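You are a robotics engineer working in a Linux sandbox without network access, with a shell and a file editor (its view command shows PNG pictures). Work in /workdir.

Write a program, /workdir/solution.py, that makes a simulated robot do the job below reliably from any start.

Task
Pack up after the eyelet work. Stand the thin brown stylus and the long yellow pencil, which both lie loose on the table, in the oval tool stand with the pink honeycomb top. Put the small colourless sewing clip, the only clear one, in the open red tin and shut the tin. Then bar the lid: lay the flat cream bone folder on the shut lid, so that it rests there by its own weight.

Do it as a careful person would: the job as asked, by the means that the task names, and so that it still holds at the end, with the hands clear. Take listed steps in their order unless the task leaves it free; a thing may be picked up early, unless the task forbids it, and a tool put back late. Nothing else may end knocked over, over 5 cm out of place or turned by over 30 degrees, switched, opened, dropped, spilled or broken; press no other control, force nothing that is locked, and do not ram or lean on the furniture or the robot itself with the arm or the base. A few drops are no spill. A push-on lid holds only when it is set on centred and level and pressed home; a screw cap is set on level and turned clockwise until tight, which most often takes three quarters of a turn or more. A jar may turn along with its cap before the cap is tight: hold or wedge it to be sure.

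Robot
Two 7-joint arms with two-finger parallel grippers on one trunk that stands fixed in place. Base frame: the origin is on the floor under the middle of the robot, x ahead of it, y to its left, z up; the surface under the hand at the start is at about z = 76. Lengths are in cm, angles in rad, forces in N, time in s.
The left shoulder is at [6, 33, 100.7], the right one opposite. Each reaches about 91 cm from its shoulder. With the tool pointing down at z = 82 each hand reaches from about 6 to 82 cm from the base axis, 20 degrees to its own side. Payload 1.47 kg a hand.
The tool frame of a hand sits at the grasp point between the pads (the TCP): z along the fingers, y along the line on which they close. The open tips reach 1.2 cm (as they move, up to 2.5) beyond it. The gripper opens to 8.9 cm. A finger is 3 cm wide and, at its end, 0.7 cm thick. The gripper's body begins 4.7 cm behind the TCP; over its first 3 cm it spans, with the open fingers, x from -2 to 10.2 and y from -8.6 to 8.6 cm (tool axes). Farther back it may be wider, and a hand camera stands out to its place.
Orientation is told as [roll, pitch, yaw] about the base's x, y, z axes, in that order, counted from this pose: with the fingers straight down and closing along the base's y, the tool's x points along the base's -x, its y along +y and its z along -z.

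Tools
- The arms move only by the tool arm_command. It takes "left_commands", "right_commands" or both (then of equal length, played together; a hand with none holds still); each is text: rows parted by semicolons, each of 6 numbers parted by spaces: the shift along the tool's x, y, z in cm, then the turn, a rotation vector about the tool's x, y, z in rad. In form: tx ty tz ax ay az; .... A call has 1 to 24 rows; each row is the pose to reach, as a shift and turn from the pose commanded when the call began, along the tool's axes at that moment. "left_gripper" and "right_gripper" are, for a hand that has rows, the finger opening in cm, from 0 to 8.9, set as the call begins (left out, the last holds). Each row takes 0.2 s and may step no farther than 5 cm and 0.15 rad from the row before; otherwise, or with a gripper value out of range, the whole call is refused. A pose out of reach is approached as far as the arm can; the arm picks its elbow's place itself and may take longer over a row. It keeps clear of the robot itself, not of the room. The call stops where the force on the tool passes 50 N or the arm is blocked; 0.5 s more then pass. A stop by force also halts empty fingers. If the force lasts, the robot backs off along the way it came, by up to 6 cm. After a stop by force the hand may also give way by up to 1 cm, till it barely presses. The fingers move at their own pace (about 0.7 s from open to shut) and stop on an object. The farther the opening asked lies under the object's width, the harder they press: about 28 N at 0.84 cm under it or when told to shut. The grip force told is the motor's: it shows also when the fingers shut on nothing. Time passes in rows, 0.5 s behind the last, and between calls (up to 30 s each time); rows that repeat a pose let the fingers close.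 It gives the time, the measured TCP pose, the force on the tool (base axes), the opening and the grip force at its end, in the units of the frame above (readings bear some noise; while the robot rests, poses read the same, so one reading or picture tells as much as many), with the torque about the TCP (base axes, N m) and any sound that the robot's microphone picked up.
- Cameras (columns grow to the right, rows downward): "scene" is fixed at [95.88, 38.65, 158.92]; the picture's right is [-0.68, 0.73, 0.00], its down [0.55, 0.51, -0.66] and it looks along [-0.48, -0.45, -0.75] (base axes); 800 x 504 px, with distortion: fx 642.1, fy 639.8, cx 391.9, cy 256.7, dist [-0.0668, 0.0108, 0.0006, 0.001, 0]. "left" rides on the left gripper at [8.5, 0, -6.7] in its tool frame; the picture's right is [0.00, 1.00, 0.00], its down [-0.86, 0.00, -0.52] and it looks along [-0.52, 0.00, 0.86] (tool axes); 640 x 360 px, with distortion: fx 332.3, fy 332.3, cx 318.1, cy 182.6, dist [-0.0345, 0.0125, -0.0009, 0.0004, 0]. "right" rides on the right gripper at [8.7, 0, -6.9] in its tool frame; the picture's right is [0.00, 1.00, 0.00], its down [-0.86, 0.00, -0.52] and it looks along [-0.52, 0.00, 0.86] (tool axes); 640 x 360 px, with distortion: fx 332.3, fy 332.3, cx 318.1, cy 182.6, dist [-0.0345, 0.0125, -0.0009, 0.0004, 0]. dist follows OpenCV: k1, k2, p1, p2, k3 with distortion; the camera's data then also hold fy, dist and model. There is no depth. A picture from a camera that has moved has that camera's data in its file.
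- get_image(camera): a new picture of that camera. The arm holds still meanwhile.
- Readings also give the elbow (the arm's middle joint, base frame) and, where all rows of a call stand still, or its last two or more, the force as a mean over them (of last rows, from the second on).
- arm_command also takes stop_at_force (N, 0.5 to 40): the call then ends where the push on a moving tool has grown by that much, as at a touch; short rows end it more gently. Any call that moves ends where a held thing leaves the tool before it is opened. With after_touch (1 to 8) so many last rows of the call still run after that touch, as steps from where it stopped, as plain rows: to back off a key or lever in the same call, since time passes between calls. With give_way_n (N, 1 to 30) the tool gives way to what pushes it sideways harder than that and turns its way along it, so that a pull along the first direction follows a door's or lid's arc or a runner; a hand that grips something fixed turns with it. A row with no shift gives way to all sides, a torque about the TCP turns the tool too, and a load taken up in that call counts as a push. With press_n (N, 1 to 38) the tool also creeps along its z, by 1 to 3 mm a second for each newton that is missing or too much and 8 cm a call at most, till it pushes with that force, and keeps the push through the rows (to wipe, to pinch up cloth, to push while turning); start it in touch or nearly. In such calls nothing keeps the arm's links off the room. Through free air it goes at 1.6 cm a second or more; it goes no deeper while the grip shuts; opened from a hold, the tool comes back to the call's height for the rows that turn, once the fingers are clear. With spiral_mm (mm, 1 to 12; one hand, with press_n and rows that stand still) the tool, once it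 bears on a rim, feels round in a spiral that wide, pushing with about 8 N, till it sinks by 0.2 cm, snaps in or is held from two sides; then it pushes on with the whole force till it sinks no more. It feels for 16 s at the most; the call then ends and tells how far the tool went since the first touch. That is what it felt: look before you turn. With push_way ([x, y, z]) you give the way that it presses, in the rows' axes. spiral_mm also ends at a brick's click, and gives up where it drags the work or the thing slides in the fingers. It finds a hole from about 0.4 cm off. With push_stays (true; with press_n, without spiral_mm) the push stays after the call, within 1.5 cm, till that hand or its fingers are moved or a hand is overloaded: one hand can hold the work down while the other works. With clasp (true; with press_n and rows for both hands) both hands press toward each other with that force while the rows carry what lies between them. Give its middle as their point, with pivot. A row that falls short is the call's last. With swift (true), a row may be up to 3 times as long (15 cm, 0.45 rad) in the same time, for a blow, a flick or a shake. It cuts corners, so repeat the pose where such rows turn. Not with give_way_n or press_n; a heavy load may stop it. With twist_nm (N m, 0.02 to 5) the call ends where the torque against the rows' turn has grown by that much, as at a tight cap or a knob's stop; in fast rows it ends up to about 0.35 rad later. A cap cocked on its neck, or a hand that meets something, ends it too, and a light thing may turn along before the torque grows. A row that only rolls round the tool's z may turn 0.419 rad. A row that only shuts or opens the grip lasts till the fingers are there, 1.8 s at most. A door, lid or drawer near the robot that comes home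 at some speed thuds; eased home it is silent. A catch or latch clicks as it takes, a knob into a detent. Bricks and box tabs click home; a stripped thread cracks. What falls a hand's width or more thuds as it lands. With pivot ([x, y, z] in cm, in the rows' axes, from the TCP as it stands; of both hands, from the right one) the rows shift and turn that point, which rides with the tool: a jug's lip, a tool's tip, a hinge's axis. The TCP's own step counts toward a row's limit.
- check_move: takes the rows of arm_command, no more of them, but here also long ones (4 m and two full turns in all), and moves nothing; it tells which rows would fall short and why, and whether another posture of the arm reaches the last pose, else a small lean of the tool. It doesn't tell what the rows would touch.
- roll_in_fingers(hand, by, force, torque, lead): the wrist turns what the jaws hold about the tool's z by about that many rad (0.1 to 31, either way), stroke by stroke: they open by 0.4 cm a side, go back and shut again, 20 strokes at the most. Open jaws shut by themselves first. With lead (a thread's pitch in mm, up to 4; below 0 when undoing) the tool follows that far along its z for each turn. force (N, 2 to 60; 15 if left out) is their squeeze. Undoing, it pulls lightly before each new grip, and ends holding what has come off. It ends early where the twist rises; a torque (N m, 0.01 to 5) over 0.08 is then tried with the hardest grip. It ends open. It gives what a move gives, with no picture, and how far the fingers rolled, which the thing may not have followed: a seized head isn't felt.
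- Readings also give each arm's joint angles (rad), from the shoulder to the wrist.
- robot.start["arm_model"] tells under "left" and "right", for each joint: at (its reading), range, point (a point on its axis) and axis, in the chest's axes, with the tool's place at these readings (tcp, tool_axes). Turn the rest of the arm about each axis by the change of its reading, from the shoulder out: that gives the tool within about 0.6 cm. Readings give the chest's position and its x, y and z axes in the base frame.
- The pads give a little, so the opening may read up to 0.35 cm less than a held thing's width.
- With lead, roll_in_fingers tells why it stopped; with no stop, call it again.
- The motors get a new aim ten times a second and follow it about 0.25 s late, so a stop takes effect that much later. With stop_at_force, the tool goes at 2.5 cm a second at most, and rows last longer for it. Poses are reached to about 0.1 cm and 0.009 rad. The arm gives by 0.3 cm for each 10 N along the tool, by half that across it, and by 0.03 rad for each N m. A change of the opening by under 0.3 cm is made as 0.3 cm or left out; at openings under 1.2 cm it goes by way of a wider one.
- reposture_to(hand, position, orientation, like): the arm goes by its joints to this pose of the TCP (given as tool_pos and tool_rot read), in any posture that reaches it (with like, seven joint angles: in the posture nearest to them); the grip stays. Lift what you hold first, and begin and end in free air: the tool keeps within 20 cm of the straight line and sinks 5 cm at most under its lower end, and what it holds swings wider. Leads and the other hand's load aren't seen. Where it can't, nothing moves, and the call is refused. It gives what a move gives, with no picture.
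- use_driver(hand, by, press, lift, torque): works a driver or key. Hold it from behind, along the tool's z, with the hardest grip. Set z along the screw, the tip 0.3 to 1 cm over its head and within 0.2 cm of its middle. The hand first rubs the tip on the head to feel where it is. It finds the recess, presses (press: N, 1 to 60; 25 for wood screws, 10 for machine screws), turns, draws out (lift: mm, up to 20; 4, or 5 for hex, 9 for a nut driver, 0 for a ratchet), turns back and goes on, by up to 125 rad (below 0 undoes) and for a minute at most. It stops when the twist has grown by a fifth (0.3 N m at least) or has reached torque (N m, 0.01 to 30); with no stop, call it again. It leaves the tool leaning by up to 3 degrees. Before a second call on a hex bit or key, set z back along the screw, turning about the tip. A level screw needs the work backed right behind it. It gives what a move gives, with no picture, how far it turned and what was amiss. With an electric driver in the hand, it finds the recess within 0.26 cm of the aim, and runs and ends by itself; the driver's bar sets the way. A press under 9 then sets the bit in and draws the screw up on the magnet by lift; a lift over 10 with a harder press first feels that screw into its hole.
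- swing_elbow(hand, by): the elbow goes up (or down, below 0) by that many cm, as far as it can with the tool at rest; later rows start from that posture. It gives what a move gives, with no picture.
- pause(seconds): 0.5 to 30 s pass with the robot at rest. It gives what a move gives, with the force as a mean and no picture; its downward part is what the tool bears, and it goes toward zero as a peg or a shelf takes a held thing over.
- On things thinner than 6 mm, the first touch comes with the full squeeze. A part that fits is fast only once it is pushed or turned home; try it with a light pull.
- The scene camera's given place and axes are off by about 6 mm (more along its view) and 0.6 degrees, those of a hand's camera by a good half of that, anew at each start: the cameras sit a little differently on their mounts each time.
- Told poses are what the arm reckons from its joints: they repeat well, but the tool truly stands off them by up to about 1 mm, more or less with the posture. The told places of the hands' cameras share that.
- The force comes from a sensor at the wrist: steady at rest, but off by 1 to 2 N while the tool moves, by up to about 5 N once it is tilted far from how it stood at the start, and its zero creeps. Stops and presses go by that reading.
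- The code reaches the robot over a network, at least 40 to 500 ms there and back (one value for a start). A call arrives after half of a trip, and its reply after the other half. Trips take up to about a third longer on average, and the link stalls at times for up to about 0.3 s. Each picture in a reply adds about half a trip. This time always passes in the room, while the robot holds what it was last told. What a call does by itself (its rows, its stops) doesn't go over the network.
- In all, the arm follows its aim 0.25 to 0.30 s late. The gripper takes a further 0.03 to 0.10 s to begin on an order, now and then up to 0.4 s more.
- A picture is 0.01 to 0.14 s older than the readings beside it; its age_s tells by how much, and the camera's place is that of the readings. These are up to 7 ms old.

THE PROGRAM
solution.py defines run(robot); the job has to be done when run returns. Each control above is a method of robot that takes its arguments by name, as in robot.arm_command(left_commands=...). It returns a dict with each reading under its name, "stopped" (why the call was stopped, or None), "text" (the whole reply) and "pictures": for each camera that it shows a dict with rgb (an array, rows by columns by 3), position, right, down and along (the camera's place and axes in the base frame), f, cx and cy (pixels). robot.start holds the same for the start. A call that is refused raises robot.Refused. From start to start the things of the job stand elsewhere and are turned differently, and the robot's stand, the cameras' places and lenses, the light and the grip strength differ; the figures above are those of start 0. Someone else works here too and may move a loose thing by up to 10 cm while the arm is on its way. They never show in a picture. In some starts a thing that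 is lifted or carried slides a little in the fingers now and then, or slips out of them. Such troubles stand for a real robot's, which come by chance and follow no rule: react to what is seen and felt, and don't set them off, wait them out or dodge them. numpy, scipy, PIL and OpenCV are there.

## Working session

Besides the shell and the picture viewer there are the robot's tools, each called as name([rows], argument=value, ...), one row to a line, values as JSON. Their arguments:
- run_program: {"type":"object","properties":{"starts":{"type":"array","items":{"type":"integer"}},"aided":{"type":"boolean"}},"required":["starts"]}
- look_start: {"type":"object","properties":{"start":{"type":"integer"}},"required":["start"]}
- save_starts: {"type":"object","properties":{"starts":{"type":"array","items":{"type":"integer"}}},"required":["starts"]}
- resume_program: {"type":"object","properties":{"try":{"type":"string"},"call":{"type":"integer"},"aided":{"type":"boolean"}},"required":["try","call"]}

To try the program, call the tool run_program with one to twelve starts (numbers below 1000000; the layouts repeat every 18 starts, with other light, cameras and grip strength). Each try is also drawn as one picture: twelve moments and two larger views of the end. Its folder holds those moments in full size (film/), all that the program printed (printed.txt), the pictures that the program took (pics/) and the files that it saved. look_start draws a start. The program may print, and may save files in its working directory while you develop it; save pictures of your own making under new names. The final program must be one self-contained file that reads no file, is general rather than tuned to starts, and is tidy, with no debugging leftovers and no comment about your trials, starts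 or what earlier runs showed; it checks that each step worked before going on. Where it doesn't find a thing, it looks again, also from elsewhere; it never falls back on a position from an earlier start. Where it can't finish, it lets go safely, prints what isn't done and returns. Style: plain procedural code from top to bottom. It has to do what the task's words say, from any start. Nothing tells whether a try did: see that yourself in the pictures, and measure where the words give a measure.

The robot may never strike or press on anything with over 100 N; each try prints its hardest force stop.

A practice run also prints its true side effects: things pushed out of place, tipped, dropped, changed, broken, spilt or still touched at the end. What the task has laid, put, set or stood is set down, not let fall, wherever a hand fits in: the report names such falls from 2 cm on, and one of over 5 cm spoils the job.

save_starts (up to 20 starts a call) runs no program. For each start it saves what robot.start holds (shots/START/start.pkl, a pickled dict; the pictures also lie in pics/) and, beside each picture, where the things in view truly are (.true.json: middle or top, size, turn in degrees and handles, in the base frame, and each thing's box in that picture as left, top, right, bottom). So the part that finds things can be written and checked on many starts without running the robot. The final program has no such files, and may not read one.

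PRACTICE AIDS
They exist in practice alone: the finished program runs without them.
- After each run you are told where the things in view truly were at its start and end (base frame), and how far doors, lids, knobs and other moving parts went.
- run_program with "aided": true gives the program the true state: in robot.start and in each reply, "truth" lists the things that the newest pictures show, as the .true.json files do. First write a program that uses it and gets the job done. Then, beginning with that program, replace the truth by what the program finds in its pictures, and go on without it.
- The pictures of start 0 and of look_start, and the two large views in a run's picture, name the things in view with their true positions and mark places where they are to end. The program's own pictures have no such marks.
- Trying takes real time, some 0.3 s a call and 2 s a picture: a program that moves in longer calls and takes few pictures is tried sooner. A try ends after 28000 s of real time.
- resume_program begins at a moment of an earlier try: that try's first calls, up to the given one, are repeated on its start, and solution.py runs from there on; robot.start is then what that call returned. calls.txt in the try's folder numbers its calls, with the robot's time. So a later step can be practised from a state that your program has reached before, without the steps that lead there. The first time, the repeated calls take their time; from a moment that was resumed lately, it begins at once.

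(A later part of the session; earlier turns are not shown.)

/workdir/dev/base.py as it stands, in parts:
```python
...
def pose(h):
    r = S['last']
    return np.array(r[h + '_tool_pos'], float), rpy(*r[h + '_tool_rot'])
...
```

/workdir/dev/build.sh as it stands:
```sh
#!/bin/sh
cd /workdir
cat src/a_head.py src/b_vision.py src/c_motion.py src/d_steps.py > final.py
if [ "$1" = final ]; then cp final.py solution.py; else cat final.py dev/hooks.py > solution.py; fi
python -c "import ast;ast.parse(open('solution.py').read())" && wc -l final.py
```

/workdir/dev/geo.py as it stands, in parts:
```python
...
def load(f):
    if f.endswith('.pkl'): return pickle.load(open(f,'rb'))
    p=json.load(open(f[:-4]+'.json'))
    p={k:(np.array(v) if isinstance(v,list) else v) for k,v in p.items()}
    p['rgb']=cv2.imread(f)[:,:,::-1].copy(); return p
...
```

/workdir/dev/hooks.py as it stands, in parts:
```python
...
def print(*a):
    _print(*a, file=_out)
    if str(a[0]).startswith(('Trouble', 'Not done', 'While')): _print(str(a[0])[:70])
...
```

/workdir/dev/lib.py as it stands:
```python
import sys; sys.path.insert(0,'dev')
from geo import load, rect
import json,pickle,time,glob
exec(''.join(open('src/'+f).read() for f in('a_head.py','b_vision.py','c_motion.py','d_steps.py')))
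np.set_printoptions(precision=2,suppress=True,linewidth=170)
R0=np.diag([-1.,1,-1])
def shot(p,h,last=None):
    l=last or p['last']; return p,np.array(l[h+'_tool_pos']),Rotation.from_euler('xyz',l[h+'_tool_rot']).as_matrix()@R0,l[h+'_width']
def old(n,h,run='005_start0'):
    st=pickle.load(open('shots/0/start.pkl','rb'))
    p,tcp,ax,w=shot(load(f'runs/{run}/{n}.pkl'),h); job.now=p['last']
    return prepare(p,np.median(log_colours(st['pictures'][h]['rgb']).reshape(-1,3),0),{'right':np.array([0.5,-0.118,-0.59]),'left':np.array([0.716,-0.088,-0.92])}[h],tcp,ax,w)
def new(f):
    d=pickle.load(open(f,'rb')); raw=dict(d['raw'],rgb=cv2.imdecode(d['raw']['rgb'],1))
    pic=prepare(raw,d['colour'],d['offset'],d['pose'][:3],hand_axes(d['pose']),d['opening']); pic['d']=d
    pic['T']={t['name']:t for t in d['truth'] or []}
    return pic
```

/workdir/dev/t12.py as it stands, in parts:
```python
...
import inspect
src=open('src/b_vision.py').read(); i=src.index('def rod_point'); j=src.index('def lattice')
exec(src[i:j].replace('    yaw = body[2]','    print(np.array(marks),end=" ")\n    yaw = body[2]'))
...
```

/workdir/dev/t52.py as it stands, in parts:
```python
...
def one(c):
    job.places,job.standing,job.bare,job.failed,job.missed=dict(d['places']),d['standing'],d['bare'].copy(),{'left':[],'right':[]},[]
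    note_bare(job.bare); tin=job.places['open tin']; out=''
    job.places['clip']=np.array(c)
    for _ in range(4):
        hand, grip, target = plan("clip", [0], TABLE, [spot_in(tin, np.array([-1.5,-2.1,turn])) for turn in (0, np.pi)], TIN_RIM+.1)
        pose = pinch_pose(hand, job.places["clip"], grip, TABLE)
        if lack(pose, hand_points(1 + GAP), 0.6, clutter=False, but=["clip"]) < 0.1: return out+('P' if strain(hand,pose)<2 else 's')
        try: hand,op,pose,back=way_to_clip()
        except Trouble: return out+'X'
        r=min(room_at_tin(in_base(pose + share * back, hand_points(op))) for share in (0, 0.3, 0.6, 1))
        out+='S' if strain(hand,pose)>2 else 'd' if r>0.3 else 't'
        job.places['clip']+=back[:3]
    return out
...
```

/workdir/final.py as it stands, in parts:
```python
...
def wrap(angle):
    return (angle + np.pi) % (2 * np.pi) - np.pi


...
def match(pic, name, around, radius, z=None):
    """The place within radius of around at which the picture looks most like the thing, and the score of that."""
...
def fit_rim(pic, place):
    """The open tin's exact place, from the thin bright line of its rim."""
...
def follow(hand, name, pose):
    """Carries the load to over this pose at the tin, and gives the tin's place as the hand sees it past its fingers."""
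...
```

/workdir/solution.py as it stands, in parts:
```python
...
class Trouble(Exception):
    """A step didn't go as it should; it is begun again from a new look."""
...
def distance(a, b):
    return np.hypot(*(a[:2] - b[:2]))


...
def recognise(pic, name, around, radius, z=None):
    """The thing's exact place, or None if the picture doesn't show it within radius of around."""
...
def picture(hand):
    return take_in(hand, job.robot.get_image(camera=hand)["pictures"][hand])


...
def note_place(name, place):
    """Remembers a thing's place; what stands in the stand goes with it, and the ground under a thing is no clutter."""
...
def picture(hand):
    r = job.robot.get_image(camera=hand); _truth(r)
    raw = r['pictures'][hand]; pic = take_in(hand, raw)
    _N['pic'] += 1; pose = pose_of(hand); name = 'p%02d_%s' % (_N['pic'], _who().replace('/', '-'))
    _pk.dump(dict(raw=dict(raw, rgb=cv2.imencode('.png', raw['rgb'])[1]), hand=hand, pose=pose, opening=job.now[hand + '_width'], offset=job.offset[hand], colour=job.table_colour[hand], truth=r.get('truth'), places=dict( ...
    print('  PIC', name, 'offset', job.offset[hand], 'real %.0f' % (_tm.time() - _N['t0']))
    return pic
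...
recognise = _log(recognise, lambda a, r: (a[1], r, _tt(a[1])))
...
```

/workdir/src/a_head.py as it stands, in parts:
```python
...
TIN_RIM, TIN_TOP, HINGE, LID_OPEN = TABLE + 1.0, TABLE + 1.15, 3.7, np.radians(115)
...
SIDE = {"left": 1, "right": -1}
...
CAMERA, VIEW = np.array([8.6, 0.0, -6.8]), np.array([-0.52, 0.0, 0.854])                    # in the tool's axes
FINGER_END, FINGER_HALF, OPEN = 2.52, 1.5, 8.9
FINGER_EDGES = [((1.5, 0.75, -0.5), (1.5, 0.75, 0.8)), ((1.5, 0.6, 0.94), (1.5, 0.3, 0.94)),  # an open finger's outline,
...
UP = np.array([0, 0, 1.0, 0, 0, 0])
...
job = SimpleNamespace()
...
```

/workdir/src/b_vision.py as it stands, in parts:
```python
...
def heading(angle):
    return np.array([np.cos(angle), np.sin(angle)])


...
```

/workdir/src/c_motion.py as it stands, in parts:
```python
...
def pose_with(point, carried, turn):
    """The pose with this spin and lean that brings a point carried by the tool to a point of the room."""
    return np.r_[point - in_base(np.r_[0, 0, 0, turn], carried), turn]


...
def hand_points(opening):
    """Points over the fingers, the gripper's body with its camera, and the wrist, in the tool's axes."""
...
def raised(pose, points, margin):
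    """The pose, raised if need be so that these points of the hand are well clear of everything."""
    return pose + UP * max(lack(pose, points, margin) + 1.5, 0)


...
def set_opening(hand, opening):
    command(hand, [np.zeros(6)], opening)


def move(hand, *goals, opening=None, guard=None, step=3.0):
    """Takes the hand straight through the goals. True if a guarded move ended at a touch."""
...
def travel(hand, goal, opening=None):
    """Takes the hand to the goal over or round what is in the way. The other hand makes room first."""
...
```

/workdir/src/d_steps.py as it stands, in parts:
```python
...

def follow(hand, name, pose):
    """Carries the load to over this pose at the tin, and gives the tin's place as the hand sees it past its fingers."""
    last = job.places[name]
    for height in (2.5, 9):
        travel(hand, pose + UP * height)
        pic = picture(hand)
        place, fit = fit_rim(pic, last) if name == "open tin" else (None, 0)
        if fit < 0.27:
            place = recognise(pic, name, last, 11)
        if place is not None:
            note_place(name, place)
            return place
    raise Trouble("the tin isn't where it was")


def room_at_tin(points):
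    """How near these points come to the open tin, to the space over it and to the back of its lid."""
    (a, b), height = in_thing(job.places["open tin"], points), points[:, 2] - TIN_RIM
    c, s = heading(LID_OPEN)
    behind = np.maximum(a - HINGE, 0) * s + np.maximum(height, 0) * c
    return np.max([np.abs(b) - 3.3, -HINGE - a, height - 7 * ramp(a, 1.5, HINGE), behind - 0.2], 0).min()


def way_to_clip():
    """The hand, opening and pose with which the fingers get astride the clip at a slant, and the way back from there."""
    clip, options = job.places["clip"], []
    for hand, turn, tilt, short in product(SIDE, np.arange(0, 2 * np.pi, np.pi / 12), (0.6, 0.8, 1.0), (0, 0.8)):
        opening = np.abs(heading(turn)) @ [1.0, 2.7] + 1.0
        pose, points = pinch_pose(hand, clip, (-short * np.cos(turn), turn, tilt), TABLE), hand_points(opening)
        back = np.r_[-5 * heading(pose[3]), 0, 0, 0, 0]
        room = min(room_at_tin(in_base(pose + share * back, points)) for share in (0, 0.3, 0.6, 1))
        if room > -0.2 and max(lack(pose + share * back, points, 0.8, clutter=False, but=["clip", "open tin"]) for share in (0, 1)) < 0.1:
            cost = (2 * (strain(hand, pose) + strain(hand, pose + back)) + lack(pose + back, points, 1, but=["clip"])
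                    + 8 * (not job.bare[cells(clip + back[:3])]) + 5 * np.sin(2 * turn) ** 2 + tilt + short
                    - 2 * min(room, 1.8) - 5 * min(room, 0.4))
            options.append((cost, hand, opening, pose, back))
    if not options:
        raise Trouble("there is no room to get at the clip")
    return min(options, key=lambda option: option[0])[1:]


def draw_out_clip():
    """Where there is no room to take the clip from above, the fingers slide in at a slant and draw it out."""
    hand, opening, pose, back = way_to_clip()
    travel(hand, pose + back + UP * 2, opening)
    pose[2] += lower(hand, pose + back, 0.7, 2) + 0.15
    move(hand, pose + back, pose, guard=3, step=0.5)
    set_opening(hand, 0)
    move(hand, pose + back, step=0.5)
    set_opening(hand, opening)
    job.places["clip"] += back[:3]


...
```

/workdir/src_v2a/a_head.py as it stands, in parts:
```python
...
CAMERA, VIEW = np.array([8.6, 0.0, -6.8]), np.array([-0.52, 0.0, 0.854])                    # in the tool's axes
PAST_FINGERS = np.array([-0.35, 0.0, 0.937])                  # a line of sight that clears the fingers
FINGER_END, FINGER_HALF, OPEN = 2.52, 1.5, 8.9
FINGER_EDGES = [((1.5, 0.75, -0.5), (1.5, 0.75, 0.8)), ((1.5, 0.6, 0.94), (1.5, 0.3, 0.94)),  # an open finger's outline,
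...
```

```bash
cd /workdir && awk '/lay_folder/{f=1} f' runs/049_start35/log.txt | grep -E "INJ|MOVED|Trouble|pinch/(move|lower)|follow/|recognise|let_go|lay_folder/lower|stopped" | cut -c1-190 | head -50; python - <<'E'
import glob,pickle,cv2,numpy as np
fs=[glob.glob(f'runs/049_start{s}/p{n}_*')[0] for s,n in ((33,32),(33,33),(46,31),(46,32))]
ims=[]
for f in fs:
    d=pickle.load(open(f,'rb')); im=cv2.imdecode(d['raw']['rgb'],1)[...,::-1].copy()
    cv2.putText(im,f[9:40],(5,15),0,0.5,(0,255,255),1); ims.append(im)
cv2.imwrite('/tmp/v.png',cv2.resize(np.vstack([np.hstack(ims[i:i+2]) for i in (0,2)]),None,fx=.75,fy=.75,interpolation=cv2.INTER_AREA))
E
```

```text
     recognise ('folder', array([ 68.44, -25.98,   3.25]), ([68.6, -26.1, 76.5], -174.0, 0))
     recognise ('folder', array([ 68.43, -26.  ,   3.25]), ([68.6, -26.1, 76.5], -174.0, 0))
   481.8 lay_folder/pinch/lower/move/command r 1 [ 64.3  -26.44  80.08   0.11   0.45   0.05] w 3.16 F [-0.2, -0.6, 0.7]    
   483.7 lay_folder/pinch/lower/move/command r 7 [ 64.24 -26.44  79.17   0.11   0.44   0.05] w 3.16 F [-0.4, -1.1, 1.0] stopped in row   
   486.4 lay_folder/pinch/move/command r 8 [ 60.29 -26.93  80.62   0.11   0.44   0.04] w 1.84 F [-0.6, -0.8, 0.3]    ([64.7, -26.6, 77.9], -175.0, 0)
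  MOVED bone folder [64.7, -26.6, 77.9] -175.0 -> [65.6, -28.2, 76.5] -170.0 0
   488.3 lay_folder/follow/travel/move/command r 6 [ 60.26 -26.93  88.68   0.11   0.44   0.04] w 0.0 F [-0.5, -0.9, -0.1] stopped in row   
Trouble: the fingers have lost the folder
     recognise ('shut tin', array([45.1 ,  0.76,  1.53]), ([45.2, 0.7, 76.5], -92.0, 0))
     recognise ('folder', None, ([65.6, -28.2, 76.5], -170.0, 0))
     recognise ('folder', array([ 65.71, -28.03,   0.18]), ([65.6, -28.2, 76.5], -170.0, 0))
     recognise ('folder', array([ 65.47, -28.04,   3.32]), ([65.6, -28.2, 76.5], -170.0, 0))
   520.7 lay_folder/pinch/lower/move/command r 1 [ 61.37 -28.76  80.12   0.18   0.44   0.08] w 3.2 F [-0.3, -0.9, 0.6]    
   522.5 lay_folder/pinch/lower/move/command r 7 [ 61.38 -28.8   79.15   0.18   0.44   0.08] w 3.2 F [-0.6, -0.4, 1.1] stopped in row   
   525.0 lay_folder/pinch/move/command r 6 [ 61.4  -28.84  80.61   0.18   0.44   0.08] w 1.84 F [-0.5, -0.4, 0.3]    ([65.5, -28.2, 77.9], -171.0, 0)
   527.3 lay_folder/follow/travel/move/command r 7 [ 61.37 -28.92  90.21   0.18   0.44   0.08] w 1.84 F [-0.2, -0.4, 0.1]    ([65.5, -28.3, 87.5], -171.0, 0)
   530.5 lay_folder/follow/travel/move/command r 12 [45.99 -4.88 90.1   0.67  0.35  0.28] w 1.84 F [-0.4, -0.5, 0.6]    ([49.4, -2.4, 87.4], -143.0, 0)
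INJECTED DROP folder [45.99 -4.88 90.1   0.67  0.35  0.28]
  MOVED bone folder [49.4, -2.4, 87.4] -143.0 -> [49.3, -6.7, 76.3] -136.0 180
   531.6 lay_folder/follow/travel/move/command r 1 [46.1  -4.96 90.12  0.67  0.35  0.28] w 2.8 F [-0.3, -0.5, 0.7]    
   532.9 lay_folder/follow/travel/move/command r 1 [46.09 -4.96 90.12  0.67  0.35  0.28] w 0.0 F [-0.4, -0.3, 0.5]    
Trouble: the fingers have lost the folder
     recognise ('shut tin', array([45.11,  0.77,  1.53]), ([45.2, 0.7, 76.5], -92.0, 0))
     recognise ('folder', array([49.01, -6.23,  3.91]), ([49.3, -6.7, 76.3], -136.0, 180))
     recognise ('folder', array([49.15, -6.56,  3.91]), ([49.3, -6.7, 76.3], -136.0, 180))
     recognise ('folder', array([49.18, -6.54,  3.91]), ([49.3, -6.7, 76.3], -136.0, 180))
   560.0 lay_folder/pinch/lower/move/command r 2 [51.89 -3.92 79.93  0.77  0.11  0.1 ] w 3.16 F [-0.5, -0.2, 0.4]    
   562.0 lay_folder/pinch/lower/move/command r 7 [51.93 -3.94 78.72  0.77  0.11  0.1 ] w 3.16 F [-0.5, -0.8, 1.2] stopped in row   
   564.1 lay_folder/pinch/move/command r 6 [51.91 -3.94 80.18  0.77  0.11  0.1 ] w 1.84 F [-0.2, -0.2, 0.4]    ([49.2, -6.6, 77.7], -135.0, 180)
   565.1 lay_folder/follow/travel/move/command r 1 [51.93 -3.99 81.58  0.76  0.11  0.1 ] w 1.84 F [-0.4, -0.4, 0.5]    ([49.2, -6.6, 79.1], -135.0, 180)
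   566.6 lay_folder/follow/travel/move/command r 4 [48.    3.37 82.41  0.75  0.11  0.1 ] w 1.84 F [0.0, -1.2, 0.5]    ([45.2, 0.8, 79.9], -136.0, 180)
     recognise ('shut tin', None, ([45.2, 0.7, 76.5], -92.0, 0))
   568.7 lay_folder/follow/travel/move/command r 4 [47.81  3.42 88.86  0.75  0.11  0.1 ] w 1.84 F [-0.3, -0.5, 0.4]    ([45.1, 0.8, 86.4], -136.0, 180)
     recognise ('shut tin', array([45.34,  0.93,  1.55]), ([45.2, 0.7, 76.5], -92.0, 0))
   571.9 lay_folder/lower/move/command r 1 [48.11  3.52 80.87  0.75  0.11  0.1 ] w 1.84 F [-0.6, -0.5, 0.5]    ([45.3, 0.9, 78.4], -136.0, 180)
   573.7 lay_folder/lower/move/command r 7 [48.19  3.46 80.03  0.75  0.11  0.1 ] w 1.84 F [-0.2, -0.8, 0.9] stopped in row   ([45.4, 0.9, 77.6], -136.0, 179)
   574.8 lay_folder/let_go/set_opening/command r 1 [48.19  3.45 80.02  0.75  0.11  0.1 ] w 3.12 F [-0.3, -0.2, 0.6]    
     recognise ('shut tin', array([45.23,  0.68,  1.53]), ([45.4, 0.6, 76.5], -93.0, 0))
     recognise ('folder', array([45.36,  0.81,  3.89]), ([45.5, 0.8, 77.6], -137.0, 179))
```

View /tmp/v.png

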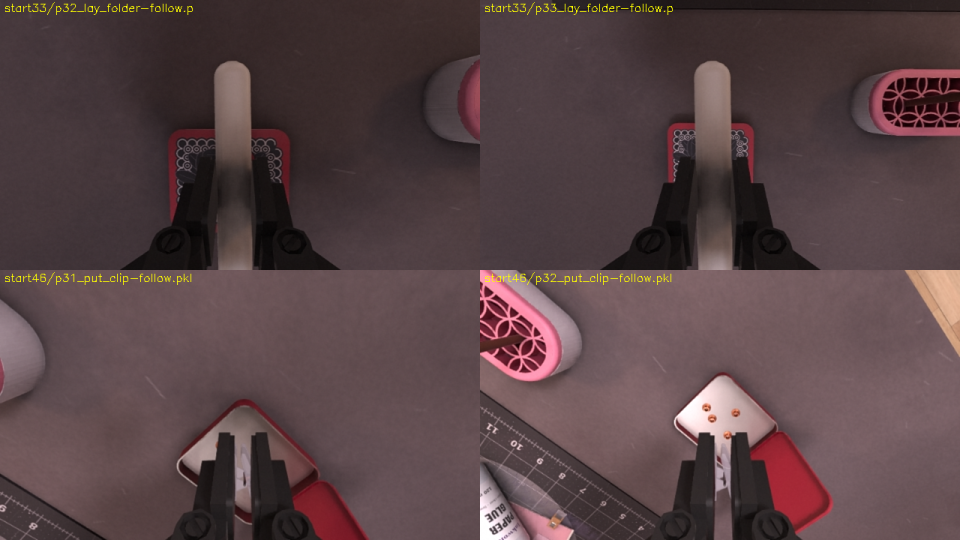

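```bash
cd /workdir && python - <<'E'
def sub(f,a,b):
    s=open(f).read(); assert s.count(a)==1,(f,a,s.count(a)); open(f,'w').write(s.replace(a,b))
V,M,D='src/b_vision.py','src/c_motion.py','src/d_steps.py'
sub('src/a_head.py','FINGER_END, FINGER_HALF, OPEN =','''PAST_FINGERS = np.array([-0.35, 0.0, 0.937])                  # a line of sight that clears the fingers
FINGER_END, FINGER_HALF, OPEN =''')
sub(D,'''    """Carries the load to over this pose at the tin, and gives the tin's place as the hand sees it past its fingers."""
    last = job.places[name]
    for height in (2.5, 9):
        travel(hand, pose + UP * height)
''','''    """Carries the load to just over this pose at the tin, and gives the tin's place as seen from there or from higher up."""
    last = job.places[name]
    higher = pose_with(np.append(last[:2], TIN_RIM), CAMERA + 19 * PAST_FINGERS, pose[3:])
    for view in (pose + UP * 2.5, raised(higher, np.vstack([hand_points(2), job.load.points]), 1.5)):
        travel(hand, view)
''')
sub(D,'''    """The hand, opening and pose with which the fingers get astride the clip at a slant, and the way back from there."""
    clip, options = job.places["clip"], []
    for hand, turn, tilt, short in product(SIDE, np.arange(0, 2 * np.pi, np.pi / 12), (0.6, 0.8, 1.0), (0, 0.8)):
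        opening = np.abs(heading(turn)) @ [1.0, 2.7] + 1.0
''','''    """How the fingers get astride the clip at a slant: the hand, its opening, the clip's width there, the pose, the way back."""
    clip, options = job.places["clip"], []
    for hand, quarter, skew, tilt, short in product(SIDE, range(4), (0, -0.26, 0.26), (0.6, 0.8, 1.0), (0, 0.8)):
        turn, width = quarter * np.pi / 2 + skew, (1.0, 2.7)[quarter % 2]
        opening = np.abs(heading(turn)) @ [1.0, 2.7] + 1.0
''')
sub(D,'''+ 5 * np.sin(2 * turn) ** 2 + tilt + short
''','''+ 3 * width + 4 * abs(skew) + tilt + short
''')
sub(D,"options.append((cost, hand, opening, pose, back))","options.append((cost, hand, opening, width, pose, back))")
sub(D,"hand, opening, pose, back = way_to_clip()","hand, opening, width, pose, back = way_to_clip()")
sub(D,'''    set_opening(hand, 0)
    move(hand, pose + back, step=0.5)''','''    set_opening(hand, width - 0.45)       # shut farther, they would shoot off a clip that they hold badly
    move(hand, pose + back, step=0.5)''')
sub('dev/t52.py',"hand,op,pose,back=way_to_clip()","hand,op,w,pose,back=way_to_clip()")
sub('dev/t52.py',"'d' if r>0.3 else 't'","('d' if r>0.3 else 't') if w<2 else 'c'")
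E
python dev/t52.py 'runs/047_start24/p26_*'; for f in runs/049_*/log.txt; do echo "$f $(grep -c 'PIC.*put_clip-follow' $f) $(grep -A1 'PIC.*put_clip-follow' $f | grep fit_rim | grep -o '[0-9.]*)$' | tr -d ')' | tr '\n' ' ') | $(grep 'plan' $f | tail -n +3 | cut -c10-40 | tr '\n' ' ' | cut -c1-100)"; done
```

```text
-10.0 P    P    P    | P    P    P    | dP   ddP  cP   | dP   cP   X    | X    X    X    | X    dP   X    | SP   dP   X   
 -7.5 P    P    P    | P    dP   ddP  | dP   cP   cP   | dP   cP   cP   | X    tdP  X    | SP   dP   SP   | SP   dP   SP  
 -5.8 P    P    P    | P    P    cP   | dP   dP   cP   | tP   X    X    | tP   X    X    | SP   tP   P    | dP   P    SP  
 -4.8 P    dP   P    | P    dP   P    | tP   .    .    | X    .    .    | X    .    .    | tP   tP   SP   | dP   P    SP  
 -2.0 P    P    P    | .    .    cP   | .    .    .    | .    .    .    | .    .    .    | .    .    cdP  | P    P    P   
  2.0 P    P    P    | .    .    X    | .    .    .    | .    .    .    | .    .    .    | .    .    X    | P    dP   P   
  5.2 P    dP   dP   | tP   cdP  tP   | X    X    X    | X    X    X    | X    X    X    | tP   tP   tdP  | P    dP   dP  
  7.0 P    dP   dP   | tP   dP   dP   | cdP  dP   dP   | cdP  dP   dP   | cdP  dP   dP   | dP   dP   dP   | P    dP   dP  
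  9.0 dcP  dP   dP   | dP   dP   dP   | cP   dP   dP   | cP   dP   dP   | dP   dP   dP   | dP   dP   dP   | P    P    P   
runs/049_start24/log.txt 2 0.18 0.18  |  ('left', (0, 3.141592653589793  ('right', (np.float64(-4.0), 0 
runs/049_start25/log.txt 0  |  ('left', (0, 3.141592653589793  ('right', (np.float64(4.0), 3.  ('right', (np.float64(-1.0), 0 
runs/049_start30/log.txt 1 0.33  |  ('left', (0, 3.141592653589793  ('left', (0, 3.141592653589793  ('left', (0, 3.141592653589793  ('r
runs/049_start33/log.txt 1 0.28  |  ('right', (0, 0, 0.15), array(  ('right', (np.float64(4.0), 3.  ('right', (np.float64(0.0), 3.  ('r
runs/049_start35/log.txt 1 0.3  |  ('right', (0, 0, 0.15), array(  ('right', (0, 0, 0.15), array(  ('right', (0, 0, 0.15), array(  ('l
runs/049_start36/log.txt 1 0.35  |  ('left', (0, 0, 0.15), array([  ('right', (np.float64(4.0), 3.  ('left', (np.float64(-4.0), 3. 
runs/049_start38/log.txt 2 0.2 0.29  |  ('right', (0, 3.14159265358979  ('left', (0, 0, 0), array([48.  ('right', (np.float64(-4.0), 0  ('r
runs/049_start39/log.txt 0  |  ('left', (0, 3.141592653589793  ('left', (0, 0, 0), array([47.  ('right', (np.float64(4.0), 3.  ('r
runs/049_start40/log.txt 0  |  ('left', (0, 0, 0), array([48.  ('left', (0, 3.141592653589793  ('left', (np.float64(4.0), 3.1  ('l
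runs/049_start41/log.txt 0  |  ('left', (0, 0, 0), array([53.  ('left', (0, 0, 0), array([53.  ('left', (0, 3.141592653589793  ('l
runs/049_start46/log.txt 4 0.05 0.1 0.22 0.28  |  ('left', (0, 3.141592653589793  ('left', (0, 3.141592653589793  ('left', (0, 0, 0.15), array([  ('l
runs/049_start51/log.txt 1 0.37  |  ('right', (0, 0, 0.15), array(  ('right', (0, 0, 0.15), array(  ('right', (0, 3.14159265358979  ('r
```

```bash
cd /workdir && cat > dev/t56.py <<'E'
exec(open('dev/lib.py').read())
for f in sorted(glob.glob('runs/04[89]*/p*-follow.pkl')):
    pic=new(f); d=pic['d']
    if d['pose'][2]>85: continue
    name='open tin' if 'put_clip' in f else 'shut tin'
    last=d['places'][name]; T=np.array(pic['T']['eyelet tin']['centre'])
    m,s=match(pic,name,last,1)
    out=f'{f[9:36]:28} spin {d["pose"][3]:5.2f} last {last[:2]-T[:2]} match {m[:2]-T[:2]} {wrap(2*(m[2]-last[2]))/2:5.2f} {s:.2f}'
    if name=='open tin':
        p,fit=fit_rim(pic,last); out+=f' rim {p[:2]-T[:2]} {fit:.2f}'
        out+=' shifted '+' '.join('%.2f'%fit_rim(pic,last+[dx,dy,0])[1] for dx,dy in((2,0),(0,2),(0,-2),(5,5)))
    print(out)
E
python dev/t56.py
```

```text
start30/p03_put_clip-follow  spin  1.57 last [-0.08 -0.15] match [ 0.69 -0.04] -0.00 1.02 rim [-0.12 -0.25] 0.32 shifted 0.01 0.32 0.32 0.01
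start30/p10_lay_folder-foll  spin -0.00 last [0.1  0.13] match [0.08 0.05]  0.00 0.52
start24/p24_put_clip-follow  spin -0.92 last [-0.09 -0.  ] match [ 0.66 -0.3 ] -0.05 0.61 rim [0.05 0.09] 0.18 shifted 0.01 0.16 0.18 0.02
start24/p30_lay_folder-foll  spin  0.79 last [-0.09  0.1 ] match [-0.11  0.09]  0.01 0.49
start25/p28_lay_folder-foll  spin  0.79 last [-0.09 -0.06] match [ 0.03 -0.01] -0.00 0.40
start30/p27_put_clip-follow  spin  1.57 last [0.04 0.04] match [-0.13 -0.03] -0.01 0.98 rim [-0.16 -0.17] 0.33 shifted 0.01 0.33 0.33 0.01
start30/p35_lay_folder-foll  spin  0.01 last [-0.13 -0.07] match [-0.1  -0.01]  0.01 0.53
start33/p20_put_clip-follow  spin  0.79 last [-0.15 -0.13] match [0.58 0.1 ] -0.05 1.09 rim [-0.06 -0.22] 0.28 shifted 0.08 0.28 0.28 0.02
start33/p28_lay_folder-foll  spin -0.00 last [-0.03 -0.13] match [ 0.16 -0.02] -0.01 0.38
start33/p32_lay_folder-foll  spin -0.01 last [-0.05 -0.34] match [-0.09  0.05] -0.01 0.30
start35/p31_put_clip-follow  spin  0.62 last [-0.01  0.14] match [0.25 0.27] -0.01 1.10 rim [-0.16 -0.03] 0.30 shifted 0.12 0.20 0.30 0.02
start35/p43_lay_folder-foll  spin  0.75 last [-0.09  0.07] match [ 0.33 -0.06]  0.11 0.01
start36/p20_put_clip-follow  spin  1.57 last [-0.15  0.09] match [ 0.2  -0.06] -0.02 0.95 rim [-0.21 -0.18] 0.35 shifted 0.05 0.35 0.35 0.03
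start36/p28_lay_folder-foll  spin  0.79 last [-0.22 -0.09] match [-0.98  0.82] -0.14 0.00
start38/p39_put_clip-follow  spin -0.93 last [-0.11 -0.06] match [ 0.34 -0.3 ] -0.31 0.50 rim [0.03 0.04] 0.20 shifted 0.02 0.14 0.20 0.03
start38/p50_lay_folder-foll  spin -0.01 last [-0.11 -0.4 ] match [0.13 0.07]  0.03 0.28
start38/p54_lay_folder-foll  spin  0.01 last [-0.16 -0.42] match [0.1  0.12] -0.02 0.39
start39/p32_lay_folder-foll  spin  0.78 last [-0.2  -0.11] match [-0.07  0.07] -0.00 0.33
start40/p30_lay_folder-foll  spin -0.01 last [-0.22  0.02] match [-0.07 -0.05]  0.01 0.48
start46/p31_put_clip-follow  spin -2.35 last [-0.12 -0.06] match [ 1.09 -0.6 ] -1.37 0.18 rim [0.04 0.74] 0.05 shifted 0.01 0.05 0.00 0.00
start46/p36_put_clip-follow  spin -1.57 last [-0.1  -0.09] match [-0.19  0.49]  0.00 0.28 rim [-0.16  0.13] 0.22 shifted 0.22 0.16 0.18 0.02
start46/p42_lay_folder-foll  spin  0.78 last [-0.05 -0.02] match [-0.06  0.  ]  0.01 0.51
start51/p26_put_clip-follow  spin  0.78 last [-0.76 -0.58] match [ 0.39 -0.07] -0.12 1.11 rim [-0.03 -0.29] 0.37 shifted 0.08 0.27 0.37 0.02
start51/p34_lay_folder-foll  spin -0.92 last [ 0.01 -0.25] match [-0.01 -0.17] -0.02 0.38
start51/p38_lay_folder-foll  spin -0.91 last [-0.   -0.25] match [ 0.03 -0.15] -0.01 0.40
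start51/p42_lay_folder-foll  spin -0.92 last [ 0.01 -0.26] match [-0.   -0.17] -0.02 0.42
```

```bash
cd /workdir && python - <<'E'
D='src/d_steps.py'
s=open(D).read(); i=s.index('def follow('); j=s.index('def room_at_tin')
s=s[:i]+'''def follow(hand, name, pose):
    """Carries the load to just over this pose at the tin, and gives the tin's place.

    The fingers hide much of the tin from there, so unless it shows where it was, it is looked at from higher up.
    """
    last = job.places[name]
    travel(hand, pose + UP * 2.5)
    place, fit = fit_rim(picture(hand), last) if name == "open tin" else match(picture(hand), name, last, 1)
    if fit > 0.17 and distance(place, last) < 0.5:
        return np.append((place[:2] + last[:2]) / 2, last[2])
    higher = pose_with(np.append(last[:2], TIN_RIM), CAMERA + 19 * PAST_FINGERS, pose[3:])
    travel(hand, raised(higher, np.vstack([hand_points(2), job.load.points]), 1.5))
    pic = picture(hand)
    place, fit = fit_rim(pic, last) if name == "open tin" else (None, 0)
    if fit < 0.27:
        place = recognise(pic, name, last, 11)
    if place is None:
        raise Trouble("the tin isn't where it was")
    note_place(name, place)
    return place


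'''+s[j:]
open(D,'w').write(s)
E
dev/build.sh && (echo "SEED = 6; COUNTS = {'clip': 1, 'folder': 1}; RODDROPS = 0"; cat dev/drops.py) >> solution.py
```

```text
1302 final.py
```

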